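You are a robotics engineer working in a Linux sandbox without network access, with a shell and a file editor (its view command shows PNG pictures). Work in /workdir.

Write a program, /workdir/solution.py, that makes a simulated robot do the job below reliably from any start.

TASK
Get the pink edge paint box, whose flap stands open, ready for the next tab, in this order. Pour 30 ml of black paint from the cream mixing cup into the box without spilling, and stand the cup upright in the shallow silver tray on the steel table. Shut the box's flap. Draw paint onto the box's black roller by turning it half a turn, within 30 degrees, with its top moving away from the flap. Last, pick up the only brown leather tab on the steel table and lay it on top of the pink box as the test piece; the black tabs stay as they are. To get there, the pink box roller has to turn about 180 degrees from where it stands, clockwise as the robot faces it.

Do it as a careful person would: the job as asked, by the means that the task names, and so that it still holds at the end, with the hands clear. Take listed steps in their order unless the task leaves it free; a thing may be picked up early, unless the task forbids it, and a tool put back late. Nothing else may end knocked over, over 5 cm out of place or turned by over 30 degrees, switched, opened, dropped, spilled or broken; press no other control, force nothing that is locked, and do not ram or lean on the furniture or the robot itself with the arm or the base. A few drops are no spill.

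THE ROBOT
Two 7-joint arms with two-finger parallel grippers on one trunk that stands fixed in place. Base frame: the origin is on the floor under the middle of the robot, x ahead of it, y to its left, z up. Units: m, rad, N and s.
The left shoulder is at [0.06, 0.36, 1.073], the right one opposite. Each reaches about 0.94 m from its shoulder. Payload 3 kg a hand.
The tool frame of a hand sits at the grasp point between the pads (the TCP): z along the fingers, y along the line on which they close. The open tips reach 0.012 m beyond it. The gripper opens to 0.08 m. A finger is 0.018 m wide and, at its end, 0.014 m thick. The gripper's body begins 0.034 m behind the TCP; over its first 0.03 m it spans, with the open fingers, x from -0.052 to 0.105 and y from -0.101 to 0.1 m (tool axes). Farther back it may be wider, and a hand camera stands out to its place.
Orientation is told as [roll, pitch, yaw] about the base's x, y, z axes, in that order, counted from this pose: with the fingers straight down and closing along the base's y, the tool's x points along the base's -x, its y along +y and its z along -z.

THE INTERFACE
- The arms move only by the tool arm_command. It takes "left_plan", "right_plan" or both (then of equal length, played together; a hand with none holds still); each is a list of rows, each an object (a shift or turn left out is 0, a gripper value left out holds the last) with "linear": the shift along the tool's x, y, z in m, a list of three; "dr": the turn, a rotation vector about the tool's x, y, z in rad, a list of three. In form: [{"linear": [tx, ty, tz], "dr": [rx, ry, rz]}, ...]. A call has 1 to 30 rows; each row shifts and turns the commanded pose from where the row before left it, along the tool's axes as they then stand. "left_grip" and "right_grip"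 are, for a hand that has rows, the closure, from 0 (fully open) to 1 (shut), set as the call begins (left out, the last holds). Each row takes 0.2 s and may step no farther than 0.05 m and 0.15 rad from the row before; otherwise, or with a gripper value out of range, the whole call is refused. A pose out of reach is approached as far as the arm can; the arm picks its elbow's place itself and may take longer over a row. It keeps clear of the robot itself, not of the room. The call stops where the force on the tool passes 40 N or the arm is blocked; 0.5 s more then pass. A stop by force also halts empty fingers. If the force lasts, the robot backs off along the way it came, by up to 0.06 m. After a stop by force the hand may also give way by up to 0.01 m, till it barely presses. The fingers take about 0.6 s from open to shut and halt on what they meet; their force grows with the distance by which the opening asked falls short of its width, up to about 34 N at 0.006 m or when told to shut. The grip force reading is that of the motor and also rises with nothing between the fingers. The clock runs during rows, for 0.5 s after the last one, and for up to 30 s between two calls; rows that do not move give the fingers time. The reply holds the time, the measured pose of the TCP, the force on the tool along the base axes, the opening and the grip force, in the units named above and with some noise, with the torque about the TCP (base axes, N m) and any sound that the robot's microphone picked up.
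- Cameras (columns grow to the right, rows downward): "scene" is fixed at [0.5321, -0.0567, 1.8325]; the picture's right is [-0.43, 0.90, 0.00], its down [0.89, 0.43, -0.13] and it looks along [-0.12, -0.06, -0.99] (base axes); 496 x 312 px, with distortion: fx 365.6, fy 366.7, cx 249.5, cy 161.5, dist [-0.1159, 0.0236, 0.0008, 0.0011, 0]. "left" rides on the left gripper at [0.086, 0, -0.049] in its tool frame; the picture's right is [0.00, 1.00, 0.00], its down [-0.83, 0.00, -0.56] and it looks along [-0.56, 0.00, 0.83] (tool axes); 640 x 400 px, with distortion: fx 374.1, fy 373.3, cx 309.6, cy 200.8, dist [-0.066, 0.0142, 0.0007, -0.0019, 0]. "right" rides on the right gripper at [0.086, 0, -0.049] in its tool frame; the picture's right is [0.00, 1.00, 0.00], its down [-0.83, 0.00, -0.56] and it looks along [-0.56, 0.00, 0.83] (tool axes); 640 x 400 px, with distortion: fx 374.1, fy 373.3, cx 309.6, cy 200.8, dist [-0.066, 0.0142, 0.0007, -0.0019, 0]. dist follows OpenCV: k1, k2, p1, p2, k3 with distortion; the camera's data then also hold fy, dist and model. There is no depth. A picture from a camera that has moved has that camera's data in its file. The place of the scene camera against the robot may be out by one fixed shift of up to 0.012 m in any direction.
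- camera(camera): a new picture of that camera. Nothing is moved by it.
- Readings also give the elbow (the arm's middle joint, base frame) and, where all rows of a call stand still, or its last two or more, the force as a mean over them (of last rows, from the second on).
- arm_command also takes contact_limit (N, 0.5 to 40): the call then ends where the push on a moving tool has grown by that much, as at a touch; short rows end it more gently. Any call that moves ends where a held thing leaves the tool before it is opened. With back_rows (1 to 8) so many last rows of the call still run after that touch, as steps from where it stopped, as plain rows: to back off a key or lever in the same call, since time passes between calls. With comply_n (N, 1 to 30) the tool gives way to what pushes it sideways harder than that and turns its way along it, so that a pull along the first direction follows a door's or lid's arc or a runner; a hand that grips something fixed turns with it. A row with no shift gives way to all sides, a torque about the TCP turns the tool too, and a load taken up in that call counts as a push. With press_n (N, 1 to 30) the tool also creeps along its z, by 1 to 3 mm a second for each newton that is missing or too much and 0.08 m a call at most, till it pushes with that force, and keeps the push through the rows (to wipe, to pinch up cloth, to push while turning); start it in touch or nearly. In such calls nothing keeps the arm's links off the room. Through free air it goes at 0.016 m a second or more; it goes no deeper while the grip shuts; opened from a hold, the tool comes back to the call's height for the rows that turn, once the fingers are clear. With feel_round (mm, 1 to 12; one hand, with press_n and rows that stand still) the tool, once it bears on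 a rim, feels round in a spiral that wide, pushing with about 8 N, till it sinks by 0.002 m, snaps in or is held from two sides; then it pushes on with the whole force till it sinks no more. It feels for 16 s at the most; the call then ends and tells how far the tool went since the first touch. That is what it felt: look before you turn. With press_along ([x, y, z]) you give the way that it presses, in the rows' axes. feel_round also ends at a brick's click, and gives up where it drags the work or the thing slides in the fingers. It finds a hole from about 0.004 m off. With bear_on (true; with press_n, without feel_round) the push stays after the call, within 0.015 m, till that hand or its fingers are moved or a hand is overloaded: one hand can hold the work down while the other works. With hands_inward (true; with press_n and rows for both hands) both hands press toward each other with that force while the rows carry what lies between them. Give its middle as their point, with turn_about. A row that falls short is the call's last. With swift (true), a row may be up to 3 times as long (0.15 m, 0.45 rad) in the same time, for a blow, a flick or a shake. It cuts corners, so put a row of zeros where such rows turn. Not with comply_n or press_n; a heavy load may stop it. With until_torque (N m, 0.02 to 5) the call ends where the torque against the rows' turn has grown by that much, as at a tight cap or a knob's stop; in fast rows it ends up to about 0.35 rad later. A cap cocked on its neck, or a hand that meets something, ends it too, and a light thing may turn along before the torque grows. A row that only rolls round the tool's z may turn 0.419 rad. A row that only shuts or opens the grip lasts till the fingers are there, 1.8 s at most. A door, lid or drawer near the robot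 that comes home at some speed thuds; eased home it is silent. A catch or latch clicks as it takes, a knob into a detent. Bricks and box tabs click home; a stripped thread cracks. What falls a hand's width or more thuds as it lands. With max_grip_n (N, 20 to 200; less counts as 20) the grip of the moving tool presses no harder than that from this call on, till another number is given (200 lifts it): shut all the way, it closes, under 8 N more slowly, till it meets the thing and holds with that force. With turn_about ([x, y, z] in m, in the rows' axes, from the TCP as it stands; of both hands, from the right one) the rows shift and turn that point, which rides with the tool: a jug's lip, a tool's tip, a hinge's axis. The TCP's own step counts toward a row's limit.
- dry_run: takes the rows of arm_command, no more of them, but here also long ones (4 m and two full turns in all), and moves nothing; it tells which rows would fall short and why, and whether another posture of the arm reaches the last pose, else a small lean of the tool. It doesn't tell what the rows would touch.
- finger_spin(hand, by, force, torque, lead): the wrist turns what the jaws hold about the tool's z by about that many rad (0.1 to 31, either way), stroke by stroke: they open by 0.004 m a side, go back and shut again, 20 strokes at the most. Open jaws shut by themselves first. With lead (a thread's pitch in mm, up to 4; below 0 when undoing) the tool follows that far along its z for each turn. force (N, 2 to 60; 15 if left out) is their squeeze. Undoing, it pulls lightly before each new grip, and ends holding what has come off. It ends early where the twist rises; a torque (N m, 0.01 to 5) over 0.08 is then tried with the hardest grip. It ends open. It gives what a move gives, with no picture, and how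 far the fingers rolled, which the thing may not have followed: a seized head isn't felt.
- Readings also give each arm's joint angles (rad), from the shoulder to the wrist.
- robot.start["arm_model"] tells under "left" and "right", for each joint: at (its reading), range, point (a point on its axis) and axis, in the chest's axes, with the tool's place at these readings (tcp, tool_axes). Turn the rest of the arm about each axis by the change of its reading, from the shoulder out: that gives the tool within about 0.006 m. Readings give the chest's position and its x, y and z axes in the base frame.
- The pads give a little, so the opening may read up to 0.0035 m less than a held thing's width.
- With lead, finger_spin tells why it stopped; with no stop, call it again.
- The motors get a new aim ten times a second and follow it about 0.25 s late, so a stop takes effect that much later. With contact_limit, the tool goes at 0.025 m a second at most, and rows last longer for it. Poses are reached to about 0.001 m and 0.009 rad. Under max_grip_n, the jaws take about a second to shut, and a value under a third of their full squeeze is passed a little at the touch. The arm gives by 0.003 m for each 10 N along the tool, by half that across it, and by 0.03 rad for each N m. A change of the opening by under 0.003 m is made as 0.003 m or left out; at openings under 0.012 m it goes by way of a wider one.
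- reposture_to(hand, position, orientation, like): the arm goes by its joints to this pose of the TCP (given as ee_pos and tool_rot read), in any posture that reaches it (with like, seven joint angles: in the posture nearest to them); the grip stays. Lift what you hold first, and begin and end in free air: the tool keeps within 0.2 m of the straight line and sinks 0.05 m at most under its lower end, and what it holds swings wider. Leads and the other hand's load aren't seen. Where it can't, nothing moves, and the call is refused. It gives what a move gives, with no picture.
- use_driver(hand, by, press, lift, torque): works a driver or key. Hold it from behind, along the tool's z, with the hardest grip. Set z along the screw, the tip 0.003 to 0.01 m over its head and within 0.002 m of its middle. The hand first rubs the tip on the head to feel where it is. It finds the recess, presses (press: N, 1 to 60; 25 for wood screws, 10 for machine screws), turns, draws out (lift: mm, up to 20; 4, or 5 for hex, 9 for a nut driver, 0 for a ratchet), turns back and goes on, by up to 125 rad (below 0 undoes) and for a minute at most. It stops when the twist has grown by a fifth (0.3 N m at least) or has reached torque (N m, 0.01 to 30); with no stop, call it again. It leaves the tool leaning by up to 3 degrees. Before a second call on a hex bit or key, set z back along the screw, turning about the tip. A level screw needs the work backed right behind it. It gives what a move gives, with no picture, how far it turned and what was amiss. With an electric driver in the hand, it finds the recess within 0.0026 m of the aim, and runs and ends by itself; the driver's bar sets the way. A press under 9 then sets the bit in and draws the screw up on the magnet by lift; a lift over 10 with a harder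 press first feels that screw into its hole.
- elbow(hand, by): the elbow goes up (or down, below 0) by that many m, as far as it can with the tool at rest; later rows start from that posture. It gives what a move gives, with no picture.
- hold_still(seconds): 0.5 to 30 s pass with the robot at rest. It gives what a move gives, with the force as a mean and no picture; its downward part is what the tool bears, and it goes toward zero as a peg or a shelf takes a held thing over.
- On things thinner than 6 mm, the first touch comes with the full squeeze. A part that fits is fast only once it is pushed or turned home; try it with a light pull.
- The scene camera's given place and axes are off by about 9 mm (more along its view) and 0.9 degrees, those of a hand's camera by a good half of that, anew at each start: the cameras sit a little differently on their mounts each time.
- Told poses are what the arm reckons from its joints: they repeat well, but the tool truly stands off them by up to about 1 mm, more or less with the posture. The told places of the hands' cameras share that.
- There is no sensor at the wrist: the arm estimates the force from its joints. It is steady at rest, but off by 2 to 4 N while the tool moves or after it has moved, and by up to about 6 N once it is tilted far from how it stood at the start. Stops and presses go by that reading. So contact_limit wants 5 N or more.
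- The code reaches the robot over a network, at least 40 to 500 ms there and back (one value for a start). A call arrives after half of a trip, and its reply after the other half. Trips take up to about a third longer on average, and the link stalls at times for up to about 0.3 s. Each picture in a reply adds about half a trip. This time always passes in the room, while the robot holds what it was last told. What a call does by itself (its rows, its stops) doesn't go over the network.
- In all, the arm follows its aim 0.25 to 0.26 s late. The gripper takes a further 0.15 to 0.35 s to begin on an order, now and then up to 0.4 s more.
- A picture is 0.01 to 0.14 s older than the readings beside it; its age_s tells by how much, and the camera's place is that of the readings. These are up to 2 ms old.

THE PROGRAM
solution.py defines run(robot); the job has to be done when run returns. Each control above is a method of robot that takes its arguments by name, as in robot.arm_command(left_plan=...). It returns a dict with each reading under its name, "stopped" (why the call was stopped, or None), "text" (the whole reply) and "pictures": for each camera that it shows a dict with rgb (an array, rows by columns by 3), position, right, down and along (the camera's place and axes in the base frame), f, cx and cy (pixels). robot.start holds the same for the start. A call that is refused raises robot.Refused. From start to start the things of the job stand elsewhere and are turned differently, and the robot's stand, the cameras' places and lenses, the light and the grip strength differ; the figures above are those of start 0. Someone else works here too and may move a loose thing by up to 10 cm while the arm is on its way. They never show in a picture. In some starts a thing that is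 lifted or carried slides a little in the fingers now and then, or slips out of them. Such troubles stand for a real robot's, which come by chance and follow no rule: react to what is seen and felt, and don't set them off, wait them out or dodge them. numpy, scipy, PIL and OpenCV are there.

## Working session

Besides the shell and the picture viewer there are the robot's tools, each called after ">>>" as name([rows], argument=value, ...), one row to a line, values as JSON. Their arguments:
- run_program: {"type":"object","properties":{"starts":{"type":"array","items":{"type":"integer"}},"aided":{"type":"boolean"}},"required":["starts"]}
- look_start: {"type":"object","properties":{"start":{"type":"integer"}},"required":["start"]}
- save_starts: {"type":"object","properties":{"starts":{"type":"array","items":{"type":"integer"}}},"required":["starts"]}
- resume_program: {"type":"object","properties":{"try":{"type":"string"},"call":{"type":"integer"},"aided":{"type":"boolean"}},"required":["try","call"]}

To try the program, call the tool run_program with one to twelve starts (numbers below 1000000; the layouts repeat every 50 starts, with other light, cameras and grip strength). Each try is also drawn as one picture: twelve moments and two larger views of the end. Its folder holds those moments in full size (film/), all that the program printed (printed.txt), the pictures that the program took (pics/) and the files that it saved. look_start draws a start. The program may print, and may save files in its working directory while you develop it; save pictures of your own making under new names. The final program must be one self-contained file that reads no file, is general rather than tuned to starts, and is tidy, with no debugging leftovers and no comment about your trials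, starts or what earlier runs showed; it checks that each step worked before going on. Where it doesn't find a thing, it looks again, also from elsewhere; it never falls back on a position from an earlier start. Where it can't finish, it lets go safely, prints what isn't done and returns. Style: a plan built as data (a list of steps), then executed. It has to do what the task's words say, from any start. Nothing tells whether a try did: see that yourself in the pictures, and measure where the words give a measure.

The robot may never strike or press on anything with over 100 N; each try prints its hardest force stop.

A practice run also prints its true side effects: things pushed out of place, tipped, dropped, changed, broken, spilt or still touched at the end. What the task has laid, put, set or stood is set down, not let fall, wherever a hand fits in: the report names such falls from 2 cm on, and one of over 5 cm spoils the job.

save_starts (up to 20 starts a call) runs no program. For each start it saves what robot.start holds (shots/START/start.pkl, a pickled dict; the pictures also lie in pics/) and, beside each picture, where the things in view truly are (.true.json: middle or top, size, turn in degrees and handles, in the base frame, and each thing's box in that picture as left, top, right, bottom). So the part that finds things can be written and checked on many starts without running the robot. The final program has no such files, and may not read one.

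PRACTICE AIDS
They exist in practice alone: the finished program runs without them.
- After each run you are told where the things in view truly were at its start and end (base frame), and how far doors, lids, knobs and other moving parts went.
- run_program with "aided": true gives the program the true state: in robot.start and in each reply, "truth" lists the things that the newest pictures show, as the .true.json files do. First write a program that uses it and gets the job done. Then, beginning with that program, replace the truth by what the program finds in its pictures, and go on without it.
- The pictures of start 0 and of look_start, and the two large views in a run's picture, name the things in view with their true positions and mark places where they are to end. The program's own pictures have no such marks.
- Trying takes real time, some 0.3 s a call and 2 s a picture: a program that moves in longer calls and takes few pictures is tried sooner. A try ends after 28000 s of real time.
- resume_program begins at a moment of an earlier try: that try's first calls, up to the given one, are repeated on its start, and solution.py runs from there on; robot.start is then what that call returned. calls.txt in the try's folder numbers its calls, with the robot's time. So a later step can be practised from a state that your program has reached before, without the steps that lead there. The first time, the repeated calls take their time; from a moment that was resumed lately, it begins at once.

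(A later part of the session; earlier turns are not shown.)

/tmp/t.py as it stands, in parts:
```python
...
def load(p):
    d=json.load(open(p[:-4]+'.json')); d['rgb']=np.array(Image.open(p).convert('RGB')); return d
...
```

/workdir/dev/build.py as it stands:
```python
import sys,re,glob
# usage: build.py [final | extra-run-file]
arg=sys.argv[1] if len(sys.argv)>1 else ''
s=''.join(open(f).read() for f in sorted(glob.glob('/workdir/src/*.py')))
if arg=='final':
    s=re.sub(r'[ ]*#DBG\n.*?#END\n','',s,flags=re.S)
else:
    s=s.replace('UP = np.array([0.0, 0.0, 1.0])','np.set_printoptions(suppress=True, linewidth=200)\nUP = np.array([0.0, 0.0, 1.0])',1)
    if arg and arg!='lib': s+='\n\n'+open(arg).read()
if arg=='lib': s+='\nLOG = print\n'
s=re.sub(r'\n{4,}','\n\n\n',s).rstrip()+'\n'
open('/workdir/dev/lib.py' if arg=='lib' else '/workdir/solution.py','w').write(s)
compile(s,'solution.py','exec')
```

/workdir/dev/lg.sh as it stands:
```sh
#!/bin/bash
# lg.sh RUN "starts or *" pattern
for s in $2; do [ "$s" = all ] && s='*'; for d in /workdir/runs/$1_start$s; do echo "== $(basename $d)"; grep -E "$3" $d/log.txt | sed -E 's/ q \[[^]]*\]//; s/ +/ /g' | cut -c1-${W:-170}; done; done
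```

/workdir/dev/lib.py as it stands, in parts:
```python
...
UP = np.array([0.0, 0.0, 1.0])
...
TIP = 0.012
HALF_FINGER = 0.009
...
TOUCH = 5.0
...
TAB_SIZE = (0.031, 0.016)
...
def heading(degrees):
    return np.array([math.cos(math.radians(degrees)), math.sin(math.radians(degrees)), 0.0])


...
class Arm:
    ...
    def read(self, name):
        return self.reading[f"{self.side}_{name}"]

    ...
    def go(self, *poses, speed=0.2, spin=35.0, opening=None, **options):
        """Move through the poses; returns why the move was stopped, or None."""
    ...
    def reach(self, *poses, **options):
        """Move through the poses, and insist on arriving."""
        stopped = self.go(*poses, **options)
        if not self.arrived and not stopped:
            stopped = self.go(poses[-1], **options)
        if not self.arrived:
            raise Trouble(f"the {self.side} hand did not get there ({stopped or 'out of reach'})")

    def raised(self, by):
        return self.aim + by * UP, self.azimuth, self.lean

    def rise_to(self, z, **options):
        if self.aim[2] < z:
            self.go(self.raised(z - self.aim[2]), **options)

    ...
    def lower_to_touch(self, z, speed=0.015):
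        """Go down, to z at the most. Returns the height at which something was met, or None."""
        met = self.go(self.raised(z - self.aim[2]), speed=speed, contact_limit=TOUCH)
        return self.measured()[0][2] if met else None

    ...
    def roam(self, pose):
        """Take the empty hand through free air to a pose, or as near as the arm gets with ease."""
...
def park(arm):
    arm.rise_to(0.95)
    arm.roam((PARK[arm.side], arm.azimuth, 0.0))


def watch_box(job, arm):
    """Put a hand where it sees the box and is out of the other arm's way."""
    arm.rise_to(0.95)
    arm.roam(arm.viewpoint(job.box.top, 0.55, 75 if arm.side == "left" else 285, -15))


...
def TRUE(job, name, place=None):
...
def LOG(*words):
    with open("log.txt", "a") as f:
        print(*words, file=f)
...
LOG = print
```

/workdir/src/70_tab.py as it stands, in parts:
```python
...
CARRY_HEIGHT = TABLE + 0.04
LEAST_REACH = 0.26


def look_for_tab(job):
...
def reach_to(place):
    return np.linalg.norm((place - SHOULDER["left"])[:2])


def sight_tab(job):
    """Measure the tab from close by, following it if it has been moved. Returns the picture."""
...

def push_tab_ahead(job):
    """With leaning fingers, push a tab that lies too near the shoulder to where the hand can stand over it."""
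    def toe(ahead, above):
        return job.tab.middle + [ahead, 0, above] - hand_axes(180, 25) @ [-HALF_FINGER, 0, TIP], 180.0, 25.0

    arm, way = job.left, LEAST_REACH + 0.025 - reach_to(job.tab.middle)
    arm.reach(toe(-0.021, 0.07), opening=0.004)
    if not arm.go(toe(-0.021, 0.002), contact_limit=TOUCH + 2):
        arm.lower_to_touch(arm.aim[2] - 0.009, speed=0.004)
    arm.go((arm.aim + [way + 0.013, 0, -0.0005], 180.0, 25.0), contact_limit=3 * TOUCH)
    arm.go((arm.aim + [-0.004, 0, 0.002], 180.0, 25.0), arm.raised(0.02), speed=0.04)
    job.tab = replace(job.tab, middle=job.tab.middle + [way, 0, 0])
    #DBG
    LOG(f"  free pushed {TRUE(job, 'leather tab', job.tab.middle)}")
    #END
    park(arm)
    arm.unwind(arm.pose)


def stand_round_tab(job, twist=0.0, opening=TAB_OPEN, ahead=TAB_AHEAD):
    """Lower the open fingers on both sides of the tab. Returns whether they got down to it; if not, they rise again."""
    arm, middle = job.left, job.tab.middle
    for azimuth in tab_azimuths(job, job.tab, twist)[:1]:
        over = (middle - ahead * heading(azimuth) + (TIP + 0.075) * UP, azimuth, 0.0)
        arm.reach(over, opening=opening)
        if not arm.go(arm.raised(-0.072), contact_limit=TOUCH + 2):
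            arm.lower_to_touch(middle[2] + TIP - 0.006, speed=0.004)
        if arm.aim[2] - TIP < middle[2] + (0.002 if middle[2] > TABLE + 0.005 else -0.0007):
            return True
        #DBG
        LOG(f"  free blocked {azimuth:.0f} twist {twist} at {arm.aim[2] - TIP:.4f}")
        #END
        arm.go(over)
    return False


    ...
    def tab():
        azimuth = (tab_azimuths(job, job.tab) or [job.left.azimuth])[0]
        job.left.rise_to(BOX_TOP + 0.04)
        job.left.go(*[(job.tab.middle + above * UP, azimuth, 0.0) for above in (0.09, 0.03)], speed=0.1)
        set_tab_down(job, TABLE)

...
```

View /workdir/runs/050_start168/film.png

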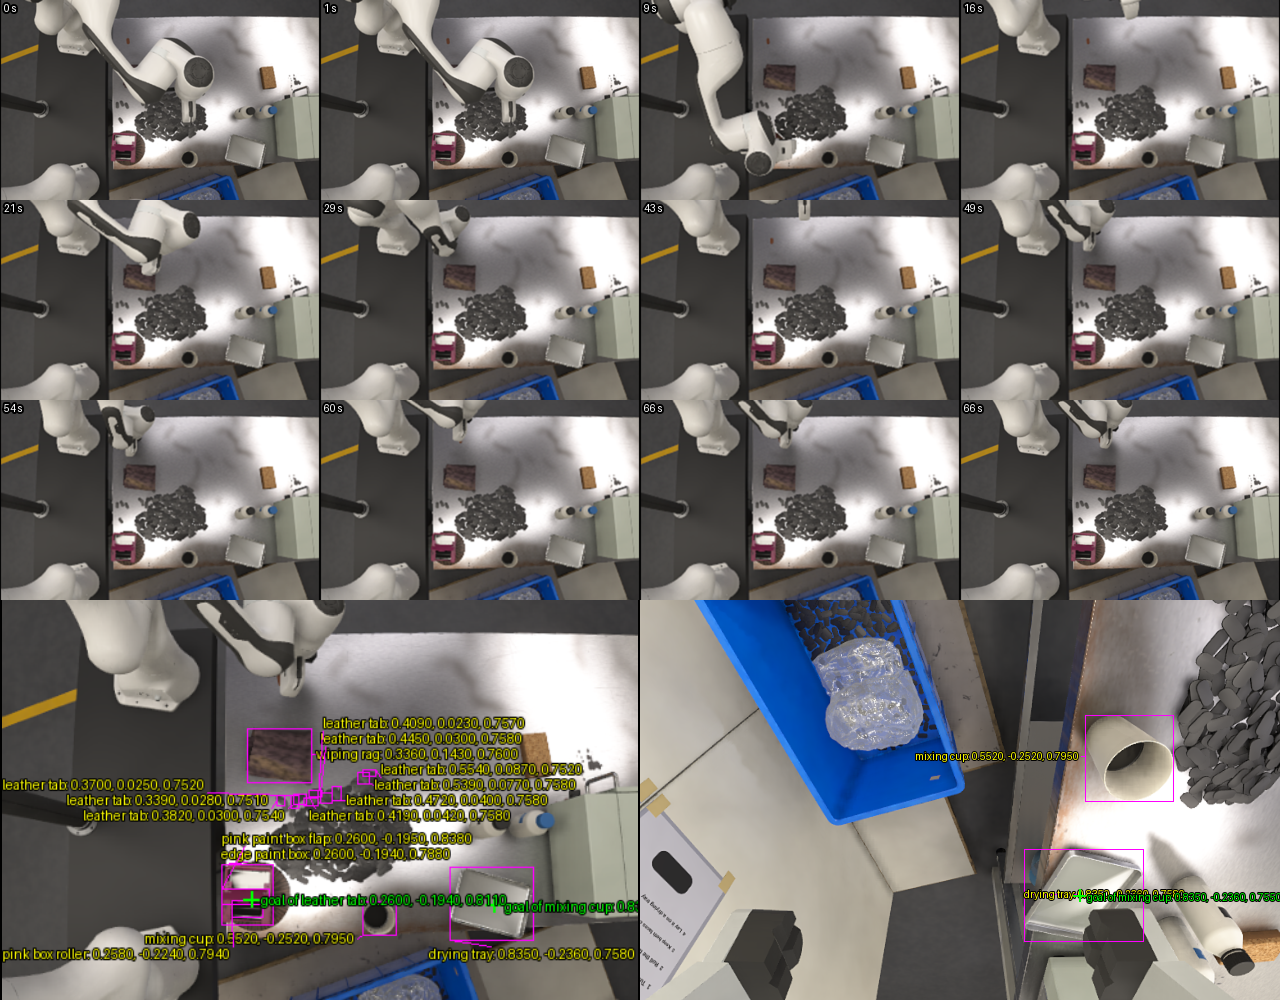

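```bash
cd /workdir; cp -r src tmp/src_before_rightpush; python - <<'E'
import re
p='src/70_tab.py'
s=open(p).read()
a=s.index('def push_tab_ahead'); b=s.index('def stand_round_tab')
new='''def push_tab_ahead(job):
    """With the right hand, push a tab that lies too near the left shoulder to where that hand can stand over it."""
    arm, way = job.right, LEAST_REACH + 0.025 - reach_to(job.tab.middle)
    behind = job.tab.middle - (TAB_SIZE[0] / 2 + HALF_FINGER + 0.005) * heading(0) + TIP * UP
    park(job.left)
    arm.rise_to(0.95)
    arm.reach((behind + 0.2 * UP, 360.0, 0.0), (behind + 0.07 * UP, 360.0, 0.0), opening=0.004)
    if not arm.go(arm.raised(-0.067), contact_limit=TOUCH + 2):
        arm.lower_to_touch(behind[2] - 0.006, speed=0.004)
    arm.go((arm.aim + [way + 0.013, 0, 0.0003], 360.0, 0.0), contact_limit=2 * TOUCH)
    arm.go((arm.aim + [-0.004, 0, 0.002], 360.0, 0.0), arm.raised(0.02), speed=0.04)
    job.tab = replace(job.tab, middle=job.tab.middle + [way, 0, 0])
    #DBG
    LOG(f"  free pushed {TRUE(job, 'leather tab', job.tab.middle)}")
    #END
    watch_box(job, arm)


'''
s=s[:a]+new+s[b:]
open(p,'w').write(s)
E
cat > dev/x_push.py <<'E'

def pushes(job):
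    watch_box(job, job.right)
    for _ in range(3):
        sight_tab(job)
        if reach_to(job.tab.middle) >= LEAST_REACH:
            break
        push_tab_ahead(job)

PLAN = [PLAN[0], ("push", pushes, 1)]
E
python dev/build.py dev/x_push.py; python - <<'E'
import json,glob,numpy as np
rows=[]
for s in range(50):
    for f in glob.glob(f'/workdir/shots/{s}/pics/*scene*.true.json'):
        d=json.load(open(f))
        th=d if isinstance(d,list) else d.get('things')
        tabs=[t for t in th if 'leather tab' in t['name']]
        c=np.array(tabs[0]['centre']); rows.append((s,c[0],c[1],np.hypot(c[0]-.06,c[1]-.36),np.hypot(c[0]-.06,c[1]+.36)))
rows.sort(key=lambda r:r[3])
np.set_printoptions(suppress=True)
for r in rows[:14]: print(np.round(r,3))
E
```

```text
[18.     0.279  0.332  0.221  0.726]
[39.     0.325  0.377  0.266  0.783]
[40.     0.316  0.255  0.277  0.666]
[44.     0.32   0.251  0.282  0.664]
[33.     0.335  0.273  0.288  0.69 ]
[32.     0.354  0.34   0.295  0.759]
[49.     0.363  0.334  0.304  0.757]
[6.    0.278 0.14  0.31  0.545]
[31.     0.367  0.289  0.315  0.718]
[5.    0.363 0.271 0.316 0.7  ]
[8.    0.334 0.183 0.326 0.608]
[12.     0.378  0.255  0.335  0.692]
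[27.     0.39   0.302  0.335  0.74 ]
[15.     0.364  0.213  0.338  0.649]
```

>>> run_program(starts=[18,118,168], aided=true)

```text
start 18: the program ran to its end; ended at 58 s after 30 calls; force stops 0; side effects: brown tab was dragged, not carried; picture: runs/051_start18/film.png
truly, at the start (base frame, m): mixing cup middle [0.552, -0.252, 0.795], turned 5.0 degrees; edge paint box middle [0.26, -0.194, 0.788], turned -95.0 degrees; drying tray middle [0.835, -0.236, 0.758], turned 163.0 degrees; pink paint box flap middle [0.26, -0.195, 0.838], turned to 115.0 degrees (shut 0.0, open 115.0); pink box roller middle [0.258, -0.224, 0.794], turned to 0.0 degrees (shut 0.0, open 360.0); leather tab middle [0.279, 0.332, 0.751], turned 95.0 degrees; leather tab middle [0.527, -0.015, 0.762], turned 18.0 degrees; leather tab middle [0.539, -0.011, 0.761], turned 20.0 degrees; leather tab middle [0.541, -0.027, 0.759], turned -39.0 degrees; leather tab middle [0.561, -0.031, 0.762], turned -12.0 degrees; leather tab middle [0.552, -0.004, 0.76], turned -21.0 degrees; leather tab middle [0.539, 0.019, 0.759], turned -7.0 degrees; leather tab middle [0.511, 0.001, 0.757], turned -78.0 degrees; leather tab middle [0.547, -0.015, 0.757], turned 45.0 degrees; leather tab middle [0.518, -0.039, 0.757], turned 41.0 degrees; leather tab middle [0.514, -0.033, 0.755], turned -33.0 degrees
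truly, at the end (base frame, m): mixing cup middle [0.552, -0.252, 0.795], turned 5.0 degrees; edge paint box middle [0.26, -0.194, 0.788], turned -95.0 degrees; drying tray middle [0.835, -0.236, 0.758], turned 163.0 degrees; pink paint box flap middle [0.26, -0.195, 0.838], turned to 115.0 degrees (shut 0.0, open 115.0); pink box roller middle [0.258, -0.224, 0.794], turned to 0.0 degrees (shut 0.0, open 360.0); leather tab middle [0.347, 0.332, 0.751], turned 92.0 degrees; wiping rag middle [0.336, 0.143, 0.76], its own corners [[0.257, 0.187, 0.759], [0.262, 0.091, 0.762], [0.41, 0.07, 0.757], [0.402, 0.163, 0.76]], 39% lying open; leather tab middle [0.399, 0.076, 0.751], turned -45.0 degrees; leather tab middle [0.419, 0.042, 0.758], turned 1.0 degrees; leather tab middle [0.382, 0.03, 0.754], turned 33.0 degrees; leather tab middle [0.416, 0.032, 0.756], turned -33.0 degrees; leather tab middle [0.339, 0.028, 0.751], turned -40.0 degrees; leather tab middle [0.37, 0.025, 0.752], turned 75.0 degrees; leather tab middle [0.461, 0.04, 0.756], turned 33.0 degrees; leather tab middle [0.539, 0.077, 0.758], turned -51.0 degrees; leather tab middle [0.472, 0.04, 0.758], turned -68.0 degrees
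truly, parts that move: pink paint box flap turns from 0 (shut) to 115 (open) degrees: 115 at the start, 115 to 115 on the way, 115 at the end; pink box roller turns from 0 (shut) to 360 (open) degrees: 0 at the start, 0 to 0 on the way, 0 at the end
Done.

start 118: the program ran to its end; ended at 61 s after 30 calls; force stops 0; side effects: brown tab was dragged, not carried; picture: runs/051_start118/film.png
truly, at the start (base frame, m): mixing cup middle [0.552, -0.252, 0.795], turned 5.0 degrees; edge paint box middle [0.26, -0.194, 0.788], turned -95.0 degrees; drying tray middle [0.835, -0.236, 0.758], turned 163.0 degrees; pink paint box flap middle [0.26, -0.195, 0.838], turned to 115.0 degrees (shut 0.0, open 115.0); pink box roller middle [0.258, -0.224, 0.794], turned to 0.0 degrees (shut 0.0, open 360.0); leather tab middle [0.279, 0.332, 0.751], turned 95.0 degrees; leather tab middle [0.527, -0.015, 0.762], turned 18.0 degrees; leather tab middle [0.539, -0.011, 0.761], turned 20.0 degrees; leather tab middle [0.471, -0.056, 0.757], turned 57.0 degrees; leather tab middle [0.479, -0.018, 0.755], turned 1.0 degrees; leather tab middle [0.518, -0.039, 0.757], turned 41.0 degrees; leather tab middle [0.511, 0.001, 0.757], turned -78.0 degrees; leather tab middle [0.449, -0.069, 0.76], turned 13.0 degrees; leather tab middle [0.447, -0.041, 0.757], turned -40.0 degrees; leather tab middle [0.501, -0.078, 0.759], turned -5.0 degrees; leather tab middle [0.501, -0.033, 0.754], turned -62.0 degrees
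truly, at the end (base frame, m): mixing cup middle [0.552, -0.252, 0.795], turned 5.0 degrees; edge paint box middle [0.26, -0.194, 0.788], turned -95.0 degrees; drying tray middle [0.835, -0.236, 0.758], turned 163.0 degrees; pink paint box flap middle [0.26, -0.195, 0.838], turned to 115.0 degrees (shut 0.0, open 115.0); pink box roller middle [0.258, -0.224, 0.794], turned to 0.0 degrees (shut 0.0, open 360.0); leather tab middle [0.344, 0.332, 0.751], turned 90.0 degrees; wiping rag middle [0.336, 0.143, 0.76], its own corners [[0.257, 0.187, 0.759], [0.262, 0.091, 0.762], [0.41, 0.07, 0.757], [0.402, 0.163, 0.76]], 39% lying open; leather tab middle [0.399, 0.076, 0.751], turned -45.0 degrees; leather tab middle [0.419, 0.042, 0.758], turned 1.0 degrees; leather tab middle [0.382, 0.03, 0.754], turned 33.0 degrees; leather tab middle [0.416, 0.032, 0.756], turned -33.0 degrees; leather tab middle [0.339, 0.028, 0.751], turned -40.0 degrees; leather tab middle [0.37, 0.025, 0.752], turned 75.0 degrees; leather tab middle [0.461, 0.04, 0.756], turned 33.0 degrees; leather tab middle [0.539, 0.077, 0.758], turned -51.0 degrees; leather tab middle [0.472, 0.04, 0.758], turned -68.0 degrees
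truly, parts that move: pink paint box flap turns from 0 (shut) to 115 (open) degrees: 115 at the start, 115 to 115 on the way, 115 at the end; pink box roller turns from 0 (shut) to 360 (open) degrees: 0 at the start, 0 to 0 on the way, 0 at the end
Done.

start 168: the program ran to its end; ended at 59 s after 30 calls; force stops 0; side effects: brown tab was dragged, not carried; picture: runs/051_start168/film.png
truly, at the start (base frame, m): mixing cup middle [0.552, -0.252, 0.795], turned 5.0 degrees; edge paint box middle [0.26, -0.194, 0.788], turned -95.0 degrees; drying tray middle [0.835, -0.236, 0.758], turned 163.0 degrees; pink paint box flap middle [0.26, -0.195, 0.838], turned to 115.0 degrees (shut 0.0, open 115.0); pink box roller middle [0.258, -0.224, 0.794], turned to 0.0 degrees (shut 0.0, open 360.0); leather tab middle [0.279, 0.332, 0.751], turned 95.0 degrees; leather tab middle [0.527, -0.015, 0.762], turned 18.0 degrees; leather tab middle [0.539, -0.011, 0.761], turned 20.0 degrees; leather tab middle [0.561, -0.031, 0.762], turned -12.0 degrees; leather tab middle [0.552, -0.004, 0.76], turned -21.0 degrees; leather tab middle [0.541, -0.027, 0.759], turned -39.0 degrees; leather tab middle [0.539, 0.019, 0.759], turned -7.0 degrees; leather tab middle [0.511, 0.001, 0.757], turned -78.0 degrees; leather tab middle [0.547, -0.015, 0.757], turned 45.0 degrees; leather tab middle [0.518, -0.039, 0.757], turned 41.0 degrees; leather tab middle [0.562, -0.063, 0.763], turned 19.0 degrees
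truly, at the end (base frame, m): mixing cup middle [0.552, -0.252, 0.795], turned 5.0 degrees; edge paint box middle [0.26, -0.194, 0.788], turned -95.0 degrees; drying tray middle [0.835, -0.236, 0.758], turned 163.0 degrees; pink paint box flap middle [0.26, -0.195, 0.838], turned to 115.0 degrees (shut 0.0, open 115.0); pink box roller middle [0.258, -0.224, 0.794], turned to 0.0 degrees (shut 0.0, open 360.0); leather tab middle [0.351, 0.331, 0.751], turned 85.0 degrees; wiping rag middle [0.336, 0.143, 0.76], its own corners [[0.257, 0.187, 0.759], [0.262, 0.091, 0.762], [0.41, 0.07, 0.757], [0.402, 0.163, 0.76]], 39% lying open; leather tab middle [0.399, 0.076, 0.751], turned -45.0 degrees; leather tab middle [0.419, 0.042, 0.758], turned 1.0 degrees; leather tab middle [0.382, 0.03, 0.754], turned 33.0 degrees; leather tab middle [0.416, 0.032, 0.756], turned -33.0 degrees; leather tab middle [0.339, 0.028, 0.751], turned -40.0 degrees; leather tab middle [0.37, 0.025, 0.752], turned 75.0 degrees; leather tab middle [0.461, 0.04, 0.756], turned 33.0 degrees; leather tab middle [0.539, 0.077, 0.758], turned -51.0 degrees; leather tab middle [0.472, 0.04, 0.758], turned -68.0 degrees
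truly, parts that move: pink paint box flap turns from 0 (shut) to 115 (open) degrees: 115 at the start, 115 to 115 on the way, 115 at the end; pink box roller turns from 0 (shut) to 360 (open) degrees: 0 at the start, 0 to 0 on the way, 0 at the end
Done.
```

```bash
cd /workdir; cat dev/x_tab.py; python dev/build.py dev/x_tab.py
```

```text
def shut(job): job.box = replace(job.box)
PLAN = [PLAN[0], PLAN[1], ("watch", lambda job: watch_box(job, job.right), 1), PLAN[5], PLAN[7]]
```

>>> run_program(starts=[18,168], aided=true)

```text
start 18: the program ran to its end; ended at 119 s after 77 calls; force stops 0; side effects: none; picture: runs/052_start18/film.png
truly, at the start (base frame, m): mixing cup middle [0.552, -0.252, 0.795], turned 5.0 degrees; edge paint box middle [0.26, -0.194, 0.788], turned -95.0 degrees; drying tray middle [0.835, -0.236, 0.758], turned 163.0 degrees; pink paint box flap middle [0.26, -0.195, 0.838], turned to 115.0 degrees (shut 0.0, open 115.0); pink box roller middle [0.258, -0.224, 0.794], turned to 0.0 degrees (shut 0.0, open 360.0); leather tab middle [0.279, 0.332, 0.751], turned 95.0 degrees; leather tab middle [0.527, -0.015, 0.762], turned 18.0 degrees; leather tab middle [0.539, -0.011, 0.761], turned 20.0 degrees; leather tab middle [0.541, -0.027, 0.759], turned -39.0 degrees; leather tab middle [0.561, -0.031, 0.762], turned -12.0 degrees; leather tab middle [0.552, -0.004, 0.76], turned -21.0 degrees; leather tab middle [0.539, 0.019, 0.759], turned -7.0 degrees; leather tab middle [0.511, 0.001, 0.757], turned -78.0 degrees; leather tab middle [0.547, -0.015, 0.757], turned 45.0 degrees; leather tab middle [0.518, -0.039, 0.757], turned 41.0 degrees; leather tab middle [0.514, -0.033, 0.755], turned -33.0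 degrees
truly, at the end (base frame, m): mixing cup middle [0.552, -0.252, 0.795], turned 5.0 degrees; edge paint box middle [0.261, -0.194, 0.788], turned -95.0 degrees; drying tray middle [0.835, -0.236, 0.758], turned 163.0 degrees; pink paint box flap middle [0.264, -0.153, 0.807], turned to -0.0 degrees (shut 0.0, open 115.0); pink box roller middle [0.258, -0.224, 0.794], turned to 0.2 degrees (shut 0.0, open 360.0); leather tab middle [0.263, -0.167, 0.809], turned -4.0 degrees; wiping rag middle [0.336, 0.143, 0.76], its own corners [[0.257, 0.187, 0.759], [0.262, 0.091, 0.762], [0.41, 0.07, 0.757], [0.402, 0.163, 0.76]], 39% lying open
truly, parts that move: pink paint box flap turns from 0 (shut) to 115 (open) degrees: 115 at the start, -0 to 115 on the way, -0 at the end; pink box roller turns from 0 (shut) to 360 (open) degrees: 0 at the start, 0 to 0.2 on the way, 0.2 at the end
Done.

start 168: the program ran to its end; ended at 126 s after 77 calls; force stops 1, the hardest at 40 N; side effects: none; picture: runs/052_start168/film.png
truly, at the start (base frame, m): mixing cup middle [0.552, -0.252, 0.795], turned 5.0 degrees; edge paint box middle [0.26, -0.194, 0.788], turned -95.0 degrees; drying tray middle [0.835, -0.236, 0.758], turned 163.0 degrees; pink paint box flap middle [0.26, -0.195, 0.838], turned to 115.0 degrees (shut 0.0, open 115.0); pink box roller middle [0.258, -0.224, 0.794], turned to 0.0 degrees (shut 0.0, open 360.0); leather tab middle [0.279, 0.332, 0.751], turned 95.0 degrees; leather tab middle [0.527, -0.015, 0.762], turned 18.0 degrees; leather tab middle [0.539, -0.011, 0.761], turned 20.0 degrees; leather tab middle [0.561, -0.031, 0.762], turned -12.0 degrees; leather tab middle [0.552, -0.004, 0.76], turned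 -21.0 degrees; leather tab middle [0.541, -0.027, 0.759], turned -39.0 degrees; leather tab middle [0.539, 0.019, 0.759], turned -7.0 degrees; leather tab middle [0.511, 0.001, 0.757], turned -78.0 degrees; leather tab middle [0.547, -0.015, 0.757], turned 45.0 degrees; leather tab middle [0.518, -0.039, 0.757], turned 41.0 degrees; leather tab middle [0.562, -0.063, 0.763], turned 19.0 degrees
truly, at the end (base frame, m): mixing cup middle [0.552, -0.252, 0.795], turned 5.0 degrees; edge paint box middle [0.261, -0.194, 0.788], turned -95.0 degrees; drying tray middle [0.835, -0.236, 0.758], turned 163.0 degrees; pink paint box flap middle [0.264, -0.152, 0.807], turned to -0.0 degrees (shut 0.0, open 115.0); pink box roller middle [0.258, -0.224, 0.794], turned to 0.0 degrees (shut 0.0, open 360.0); leather tab middle [0.263, -0.17, 0.809], turned -4.0 degrees; wiping rag middle [0.336, 0.143, 0.76], its own corners [[0.257, 0.187, 0.759], [0.262, 0.091, 0.762], [0.41, 0.07, 0.757], [0.402, 0.163, 0.76]], 39% lying open
truly, parts that move: pink paint box flap turns from 0 (shut) to 115 (open) degrees: 115 at the start, -0 to 115 on the way, -0 at the end; pink box roller turns from 0 (shut) to 360 (open) degrees: 0 at the start, 0 to 0 on the way, 0 at the end
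Done.
```

```bash
cd /workdir; W=230 dev/lg.sh 052 "168 18" "MISS|pinch|free|laid|laying"; W=230 dev/lg.sh 051 all "^r .* 0\.7[0-9]*\]|pushed"
```

```text
== 052_start168
l t=41.2 [ 0.2632 -0.1519 0.815 ] az 176 ln 0.0 err [0.1 0.1 5.4] 0.2 F [-1.1, -0.4, 1.6] op 0.0 MISS stopped in row 7 (left hand): the force on the tool changed by as much as was asked; the c
r t=64.0 [0.2479 0.3319 0.758 ] az 360 ln 0.0 err [0.5 0.3 3.9] 0.2 F [-1.0, -1.3, -0.7] op 0.0038 MISS stopped in row 11 (right hand): the force on the tool changed by as much as was asked; the
 free pushed TRUE err [-1.8 0.7 1. ] yaw 86.0 tilt 0
r t=70.7 [0.326 0.3322 0.95 ] az 360 ln 0.0 err [ -1.1 0. -67.3] 0.1 F [-0.7, -0.8, -1.7] op 0.0041 MISS None
r t=71.5 [ 0.3432 -0.5046 1.1422] az 285 ln -15.0 err [ -18.3 836.8 -259.8] 76.3 F [-0.6, -0.8, -1.7] op 0.0041 MISS None
l t=89.1 [0.3484 0.3308 0.758 ] az 175 ln 0.0 err [-0.9 0.5 4.5] 0.2 F [0.3, -1.2, -0.1] op 0.0421 MISS stopped in row 9 (left hand): the force on the tool passed its limit at 40 N (the readings
 pinch tips 0.7506 aside 0.0 lying -0.5 ends [1.3 5. ] opening 0.0302 TRUE err [ 2.4 0.5 -3.8] yaw 85.0 tilt 7
 pinch tips 0.7506 aside 0.001 lying -0.5 ends [1.3 7.2] opening 0.03 TRUE err [ 2. -0.1 -4.7] yaw 85.0 tilt 11
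 pinch tips 0.7506 aside -0.001 lying -0.7 ends [4.4 6.2] opening 0.0305 TRUE err [ 1.3 -0.5 -4.9] yaw 85.0 tilt 4
l t=116.0 [ 0.2621 -0.1707 0.815 ] az 86 ln 0.0 err [ 0.3 -0.3 5.3] 0.1 F [-0.8, 0.4, 1.4] op 0.0305 MISS stopped in row 11 (left hand): the force on the tool changed by as much as was asked; the 
 laying at [ 0.2624 -0.171 0.8203] opening 0.0305
 laid TRUE err [-1.1 1.1 1. ] yaw -4.0 tilt 0
== 052_start18
l t=39.0 [ 0.2641 -0.1515 0.815 ] az 176 ln 0.0 err [1. 0.5 5.1] 0.2 F [-0.6, 0.3, -0.6] op 0.0005 MISS stopped in row 8 (left hand): the force on the tool changed by as much as was asked; the c
r t=60.5 [0.2483 0.3325 0.758 ] az 360 ln 0.0 err [-0. -0.5 4.2] 0.2 F [-0.1, 0.8, 0.5] op 0.0036 MISS stopped in row 8 (right hand): the force on the tool changed by as much as was asked; the 
 free pushed TRUE err [-1.7 0.5 1. ] yaw 84.0 tilt 0
r t=66.9 [0.3258 0.3322 0.95 ] az 360 ln 0.0 err [ -0.5 -0.7 -66.7] 0.4 F [0.8, -0.2, -0.2] op 0.0036 MISS None
r t=67.7 [ 0.3439 -0.5044 1.1422] az 285 ln -15.0 err [ -18.7 836. -259.2] 76.1 F [0.7, -0.1, -0.3] op 0.0036 MISS None
l t=84.4 [0.3494 0.3316 0.758 ] az 174 ln 0.0 err [-0.2 -0. 4.4] 0.2 F [1.0, 0.5, -0.1] op 0.0418 MISS stopped in row 8 (left hand): the force on the tool changed by as much as was asked; the c
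 pinch tips 0.7505 aside 0.0 lying -0.3 ends [2.3 2.9] opening 0.0305 TRUE err [ 4.3 -0.6 -3.6] yaw 84.0 tilt 1
 pinch tips 0.7505 aside 0.001 lying -0.1 ends [1.8 5.8] opening 0.0302 TRUE err [ 3.6 -0.7 -4. ] yaw 84.0 tilt 9
 pinch tips 0.7505 aside -0.001 lying -0.2 ends [3.9 4.3] opening 0.0307 TRUE err [ 4. 0.2 -5.1] yaw 84.0 tilt 2
l t=109.2 [ 0.2628 -0.1718 0.815 ] az 86 ln 0.0 err [0.2 0.1 5.2] 0.2 F [0.3, 0.0, 0.4] op 0.0307 MISS stopped in row 9 (left hand): the force on the tool changed by as much as was asked; the c
 laying at [ 0.263 -0.1717 0.8202] opening 0.0307
 laid TRUE err [0.5 0.3 1. ] yaw -4.0 tilt 0
== 051_start118
r t=43.0 [0.25 0.3317 0.7668] az 360 ln 0.0 err [-0.1 0.2 -0.2] 0.1 F [-0.4, -0.3, 0.6] op 0.0038 
r t=49.1 [0.3266 0.3321 0.7637] az 360 ln 0.0 err [ 0.2 -0.1 0. ] 0.3 F [-2.2, 1.6, -1.3] op 0.0038 
r t=50.6 [0.3267 0.3321 0.7837] az 360 ln 0.0 err [-0.4 -0.4 -0.1] 0.3 F [-1.9, -0.1, -0.8] op 0.0038 
 free pushed TRUE err [-0.8 -0.3 1. ] yaw 90.0 tilt 0
== 051_start168
r t=47.9 [0.3282 0.3321 0.7623] az 360 ln 0.0 err [-0. -0.7 -0.4] 0.2 F [-1.1, -0.4, -2.1] op 0.0032 
r t=49.3 [0.3282 0.3318 0.7821] az 360 ln 0.0 err [ 0.7 -0.5 0.7] 0.1 F [-1.2, -1.1, -2.2] op 0.0032 
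 free pushed TRUE err [-7.8 1. 1. ] yaw 85.0 tilt 0
== 051_start18
r t=1.0 [ 0.45 -0.45 1.12] az 180 ln 0.0 err [-0.5 0.5 -0.3] 0.2 F [0.0, 2.6, 0.7] op 0.0799 
r t=19.5 [ 0.3437 -0.5036 1.1422] az 285 ln -15.0 err [ 0.1 -0.5 0.6] 0.3 F [0.2, 1.1, 0.7] op 0.0799 
r t=37.7 [0.2495 0.3326 0.834 ] az 360 ln 0.0 err [ 1.1 0.4 -0.1] 0.2 F [-2.8, 2.0, 0.7] op 0.0036 
r t=47.0 [0.3288 0.3323 0.7626] az 360 ln 0.0 err [ 0. 0.5 -0.2] 0.5 F [-0.5, 1.3, 0.0] op 0.0036 
r t=48.3 [0.3288 0.3325 0.7825] az 360 ln 0.0 err [0. 0.5 0.3] 0.1 F [-1.0, 1.2, 0.0] op 0.0036 
 free pushed TRUE err [-3.7 0.6 1. ] yaw 92.0 tilt 0
```

```bash
cd /workdir; sed -n '/STEP push/,$p' runs/051_start118/log.txt | cut -c1-200; echo; sed -n '/STEP lay/,$p' runs/052_start18/log.txt | cut -c1-200 | head -30
```

```text
STEP push
r t=20.8 [ 0.3438 -0.5048  1.1422] az 285 ln -15.0 err [0.4 0.2 0.1] 0.2 F [-1.1, -0.6, -0.3] op 0.0801 q [ 0.25 -0.84 -0.64  2.46 -0.22  1.53 -1.99] 
l t=26.1 [0.3803 0.1614 1.0655] az 170 ln 30.0 err [-0.6 -0.4 -0.6] 0.3 F [-0.4, -0.4, 1.1] op 0.0801 q [-0.02 -0.21  0.46  2.26  0.22  1.59  0.19] 
  tabs [(0.37, [0.2788, 0.3311], 95), (0.35, [0.2786, 0.3311], 96), (0.31, [0.2787, 0.3311], 96), (0.25, [0.2787, 0.3312], 96)]
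l t=28.5 [0.3082 0.3298 0.8704] az 180 ln 20.0 err [-0.9 -0.5 -0.1] 0.2 F [-0.9, -1.2, -0.5] op 0.0801 q [-0.19 -0.3   0.34  2.96  0.19  0.83 -0.04] 
  tabs [(0.35, [0.2797, 0.3317], 95), (0.34, [0.2797, 0.3316], 95), (0.32, [0.2797, 0.3316], 95), (0.27, [0.2797, 0.3318], 95)]
  tab [0.2797 0.3317 0.752 ] 95 TRUE err [ 0.7 -0.3  1. ] yaw 95.0 tilt 0
l t=29.8 [0.3079 0.3296 0.95  ] az 180 ln 20.0 err [-0.1  0.3 -0.5] 0.2 F [-0.4, -1.3, -0.7] op 0.0801 q [-0.16 -0.57  0.29  2.9   0.19  1.15 -0.05] 
l t=31.6 [0.45 0.33 1.12] az 180 ln 0.0 err [ 0.6 -0.1 -0.1] 0.2 F [-1.1, -0.2, -1.2] op 0.0801 q [-0.22 -0.53  0.26  2.45  0.14  1.22 -0.04] 
r t=37.9 [0.2502 0.3317 0.834 ] az 360 ln 0.0 err [  0.7   0.  109.1] 0.1 F [-2.6, -0.1, 0.4] op 0.0038 q [ 0.7   0.84  0.83  1.42 -0.64  1.16 -1.51] MISS None
r t=39.7 [0.2502 0.3317 0.834 ] az 360 ln 0.0 err [-0.5  0.1 -0.4] 0.1 F [-3.0, 1.2, -0.7] op 0.0038 q [ 0.64  1.11  0.94  1.42 -0.95  1.1  -1.39] 
r t=43.0 [0.25   0.3317 0.7668] az 360 ln 0.0 err [-0.1  0.2 -0.2] 0.1 F [-0.4, -0.3, 0.6] op 0.0038 q [ 0.69  1.21  0.87  1.37 -0.99  1.02 -1.39] 
r t=45.4 [0.25   0.3318 0.758 ] az 360 ln 0.0 err [0.1 0.3 5.4] 0.1 F [-1.0, -0.4, 0.3] op 0.0038 q [ 0.69  1.21  0.86  1.37 -0.99  1.01 -1.39] MISS stopped in row 9 (right hand): the force on the too
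r t=49.1 [0.3266 0.3321 0.7637] az 360 ln 0.0 err [ 0.2 -0.1  0. ] 0.3 F [-2.2, 1.6, -1.3] op 0.0038 q [ 0.66  1.25  0.84  1.23 -0.96  1.05 -1.54] 
r t=50.6 [0.3267 0.3321 0.7837] az 360 ln 0.0 err [-0.4 -0.4 -0.1] 0.3 F [-1.9, -0.1, -0.8] op 0.0038 q [ 0.65  1.22  0.85  1.25 -0.94  1.07 -1.54] 
  free pushed TRUE err [-0.8 -0.3  1. ] yaw 90.0 tilt 0
r t=52.0 [0.3265 0.3319 0.95  ] az 360 ln 0.0 err [ -0.    0.4 -67.5] 0.1 F [-1.3, 0.3, -1.0] op 0.0038 q [ 0.6   1.08  0.95  1.28 -0.88  1.2  -1.55] MISS None
r t=52.9 [ 0.3438 -0.5048  1.1422] az 285 ln -15.0 err [ -17.1  837.1 -259.7] 76.2 F [-1.2, 0.0, -1.2] op 0.0038 q [ 0.6   1.08  0.95  1.28 -0.88  1.2  -1.55] MISS None
  UNWIND
r t=58.4 [ 0.3438 -0.5048  1.1422] az 285 ln -15.0 err [ 0.6  0.2 -0.2] 0.1 F [-2.8, 0.8, -0.7] op 0.0038 q [ 0.74 -1.22 -0.87  2.42 -0.55  1.72 -1.59] 
l t=60.4 [0.3581 0.333  0.8704] az 185 ln 20.0 err [-0.3 -0.7 -0.1] 0.1 F [-0.6, -0.9, -0.8] op 0.0801 q [-0.22 -0.15  0.31  2.8   0.14  0.83  0.05] 
  tabs [(0.36, [0.3438, 0.3323], 90), (0.33, [0.3438, 0.3322], 90), (0.31, [0.3438, 0.3322], 90), (0.25, [0.3437, 0.3323], 91)]
  tab [0.3438 0.3323 0.752 ] 90 TRUE err [-0.2  0.3  1. ] yaw 90.0 tilt 0

STEP lay the brown tab on the box
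l t=43.6 [0.3803 0.1618 1.0655] az 170 ln 30.0 err [-2.5  0.7  0.6] 0.1 F [0.1, 1.1, -0.4] op 0.0005 q [ 0.2  -0.21  0.26  2.27  0.18  1.58  0.22] 
  tabs [(0.39, [0.2792, 0.3312], 96), (0.35, [0.2793, 0.3312], 96), (0.33, [0.2793, 0.3312], 96), (0.25, [0.2792, 0.3313], 96)]
l t=45.9 [0.3082 0.3299 0.8704] az 180 ln 20.0 err [-1.9 -0.6  0.6] 0.2 F [1.4, 0.3, -0.2] op 0.0005 q [ 0.02 -0.3   0.1   2.96  0.09  0.83  0.04] 
  tabs [(0.35, [0.2787, 0.3325], 95), (0.34, [0.2787, 0.3324], 95), (0.31, [0.2787, 0.3324], 96), (0.26, [0.2788, 0.3325], 96)]
  tab [0.2787 0.3325 0.752 ] 95 TRUE err [-0.3  0.5  1. ] yaw 95.0 tilt 0
l t=47.0 [0.3075 0.3297 0.95  ] az 180 ln 20.0 err [-1.3  0.3  0.6] 0.2 F [0.2, 0.7, -3.1] op 0.0005 q [ 0.02 -0.56  0.08  2.9   0.08  1.14  0.04] 
l t=48.8 [0.45 0.33 1.12] az 180 ln 0.0 err [-0.1 -0.1  1.2] 0.3 F [-0.3, 1.0, -1.1] op 0.0005 q [-0.   -0.52  0.07  2.46  0.04  1.2   0.04] 
r t=55.1 [0.2492 0.3325 0.834 ] az 360 ln 0.0 err [-1.4  0.1 -1.9] 0.2 F [-0.2, 3.0, 1.5] op 0.0036 q [ 0.84  0.94  0.62  1.44 -0.6   0.96 -1.53] 
r t=58.4 [0.2487 0.3325 0.7662] az 360 ln 0.0 err [-0.9 -0.1 -0.7] 0.2 F [0.0, 0.9, 1.8] op 0.0036 q [ 0.87  1.05  0.56  1.4  -0.65  0.87 -1.52] 
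r t=60.5 [0.2483 0.3325 0.758 ] az 360 ln 0.0 err [-0.  -0.5  4.2] 0.2 F [-0.1, 0.8, 0.5] op 0.0036 q [ 0.88  1.06  0.56  1.4  -0.65  0.87 -1.52] MISS stopped in row 8 (right hand): the force on the t
r t=64.2 [0.3258 0.332  0.7625] az 360 ln 0.0 err [0.3 0.4 0.1] 0.3 F [-0.4, -0.1, -0.2] op 0.0036 q [ 0.83  1.13  0.55  1.25 -0.63  0.93 -1.65] 
r t=65.6 [0.3259 0.3322 0.7825] az 360 ln 0.0 err [-0.3  0.   0.2] 0.4 F [-1.2, 0.6, -1.1] op 0.0036 q [ 0.82  1.09  0.56  1.27 -0.62  0.95 -1.65] 
  free pushed TRUE err [-1.7  0.5  1. ] yaw 84.0 tilt 0
r t=66.9 [0.3258 0.3322 0.95  ] az 360 ln 0.0 err [ -0.5  -0.7 -66.7] 0.4 F [0.8, -0.2, -0.2] op 0.0036 q [ 0.78  0.92  0.62  1.31 -0.56  1.08 -1.67] MISS None
r t=67.7 [ 0.3439 -0.5044  1.1422] az 285 ln -15.0 err [ -18.7  836.  -259.2] 76.1 F [0.7, -0.1, -0.3] op 0.0036 q [ 0.78  0.92  0.62  1.31 -0.56  1.08 -1.67] MISS None
  UNWIND
r t=72.9 [ 0.3439 -0.5044  1.1422] az 285 ln -15.0 err [ 0.6 -0.7 -0. ] 0.4 F [-2.3, 1.1, -0.6] op 0.0036 q [ 0.74 -1.22 -0.87  2.42 -0.54  1.72 -1.59] 
l t=74.9 [0.3582 0.3339 0.8704] az 185 ln 20.0 err [-1.  -0.2  0.2] 0.1 F [0.7, -0.3, 0.0] op 0.0005 q [-0.01 -0.15  0.08  2.81  0.09  0.83  0.09] 
  tabs [(0.35, [0.3451, 0.3321], 84), (0.33, [0.3451, 0.3321], 83), (0.32, [0.3451, 0.3321], 84), (0.27, [0.3451, 0.3322], 84)]
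  tab [0.3451 0.3321 0.752 ] 84 TRUE err [0.1 0.1 1. ] yaw 84.0 tilt 0
l t=78.7 [0.3491 0.3317 0.839 ] az 174 ln 0.0 err [0.2 0.1 0.3] 0.4 F [1.3, 0.8, -0.3] op 0.0418 q [-1.05 -0.77  1.54  2.94  1.35  0.79 -0.87] 
l t=82.1 [0.3492 0.3317 0.7671] az 174 ln 0.0 err [ 0.5 -0.3  0.8] 0.4 F [0.4, 0.9, -0.7] op 0.0418 q [-1.41 -0.79  2.    2.83  1.67  0.7  -1.09] 
l t=84.4 [0.3494 0.3316 0.758 ] az 174 ln 0.0 err [-0.2 -0.   4.4] 0.2 F [1.0, 0.5, -0.1] op 0.0418 q [-1.44 -0.8   2.02  2.82  1.69  0.71 -1.1 ] MISS stopped in row 8 (left hand): the force on the to
l t=85.2 [0.3492 0.3316 0.7625] az 174 ln 0.1 err [ 0.   0.  -0.1] 0.1 F [1.2, 0.5, 0.0] op 0.042 q [-1.44 -0.8   2.02  2.82  1.69  0.71 -1.1 ] 
l t=87.3 [0.3492 0.3316 0.7625] az 174 ln 0.1 err [ 0.   0.  -0.1] 0.1 F [1.2, 0.5, -0.2] op 0.0305 q [-1.44 -0.8   2.02  2.82  1.69  0.71 -1.1 ] 
l t=88.2 [0.3492 0.3316 0.7734] az 174 ln 0.1 err [ 0.1 -0.2 -0. ] 0.1 F [-0.2, -0.2, -1.3] op 0.0305 q [-1.39 -0.77  1.96  2.84  1.64  0.7  -1.07] 
  pinch tips 0.7505 aside 0.0 lying -0.3 ends [2.3 2.9] opening 0.0305 TRUE err [ 4.3 -0.6 -3.6] yaw 84.0 tilt 1
l t=89.7 [0.3492 0.3315 0.7632] az 174 ln 0.1 err [ 0.4 -0.1 -0.2] 0.1 F [0.5, 0.2, 1.0] op 0.0305 q [-1.43 -0.8   2.02  2.83  1.69  0.71 -1.09] 
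l t=91.1 [0.3494 0.3315 0.7631] az 174 ln 0.1 err [ 0.1 -0.1 -0.1] 0.1 F [0.4, 0.2, 1.0] op 0.0415 q [-1.43 -0.8   2.02  2.83  1.69  0.71 -1.09] 
```

View /workdir/runs/051_start118/film.png

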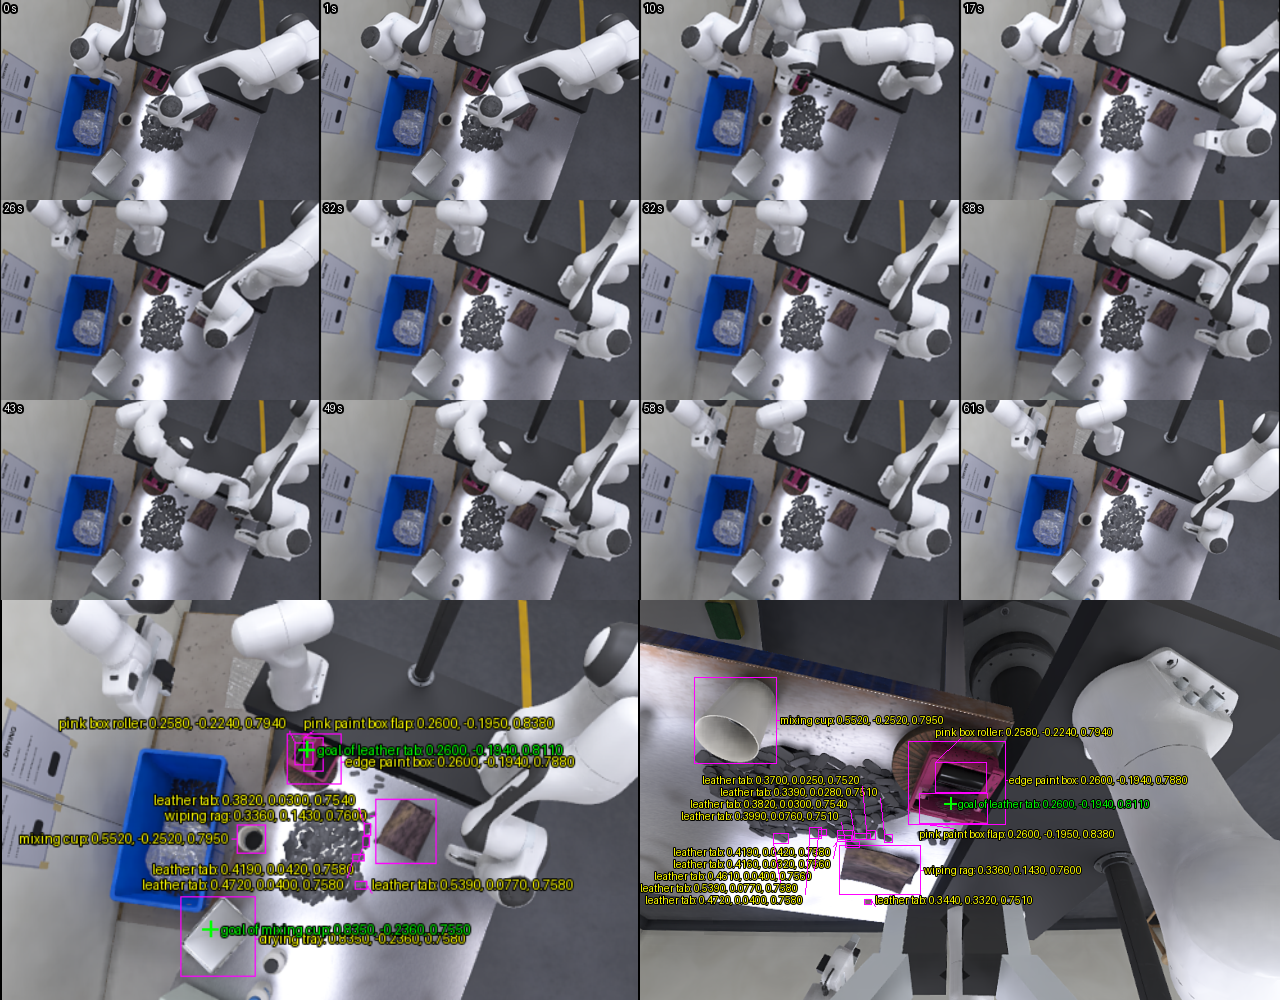

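```bash
cd /workdir; python - <<'E'
p='src/70_tab.py'
s=open(p).read()
s=s.replace("LEAST_REACH = 0.26\n","LEAST_REACH = 0.26\nOUT_OF_THE_WAY = np.array([0.33, 0.72, 1.15])\n")
s=s.replace("""    park(job.left)
    arm.rise_to(0.95)
    arm.reach((behind""","""    job.left.rise_to(0.95)
    job.left.roam((OUT_OF_THE_WAY, 200.0, 0.0))
    arm.rise_to(0.95)
    arm.reach((behind""")
s=s.replace("""    #END
    watch_box(job, arm)


def stand_round""","""    #END
    watch_box(job, arm)
    park(job.left)


def stand_round""")
open(p,'w').write(s)
E
python dev/build.py dev/x_tab.py
```

```text
(no output)
```

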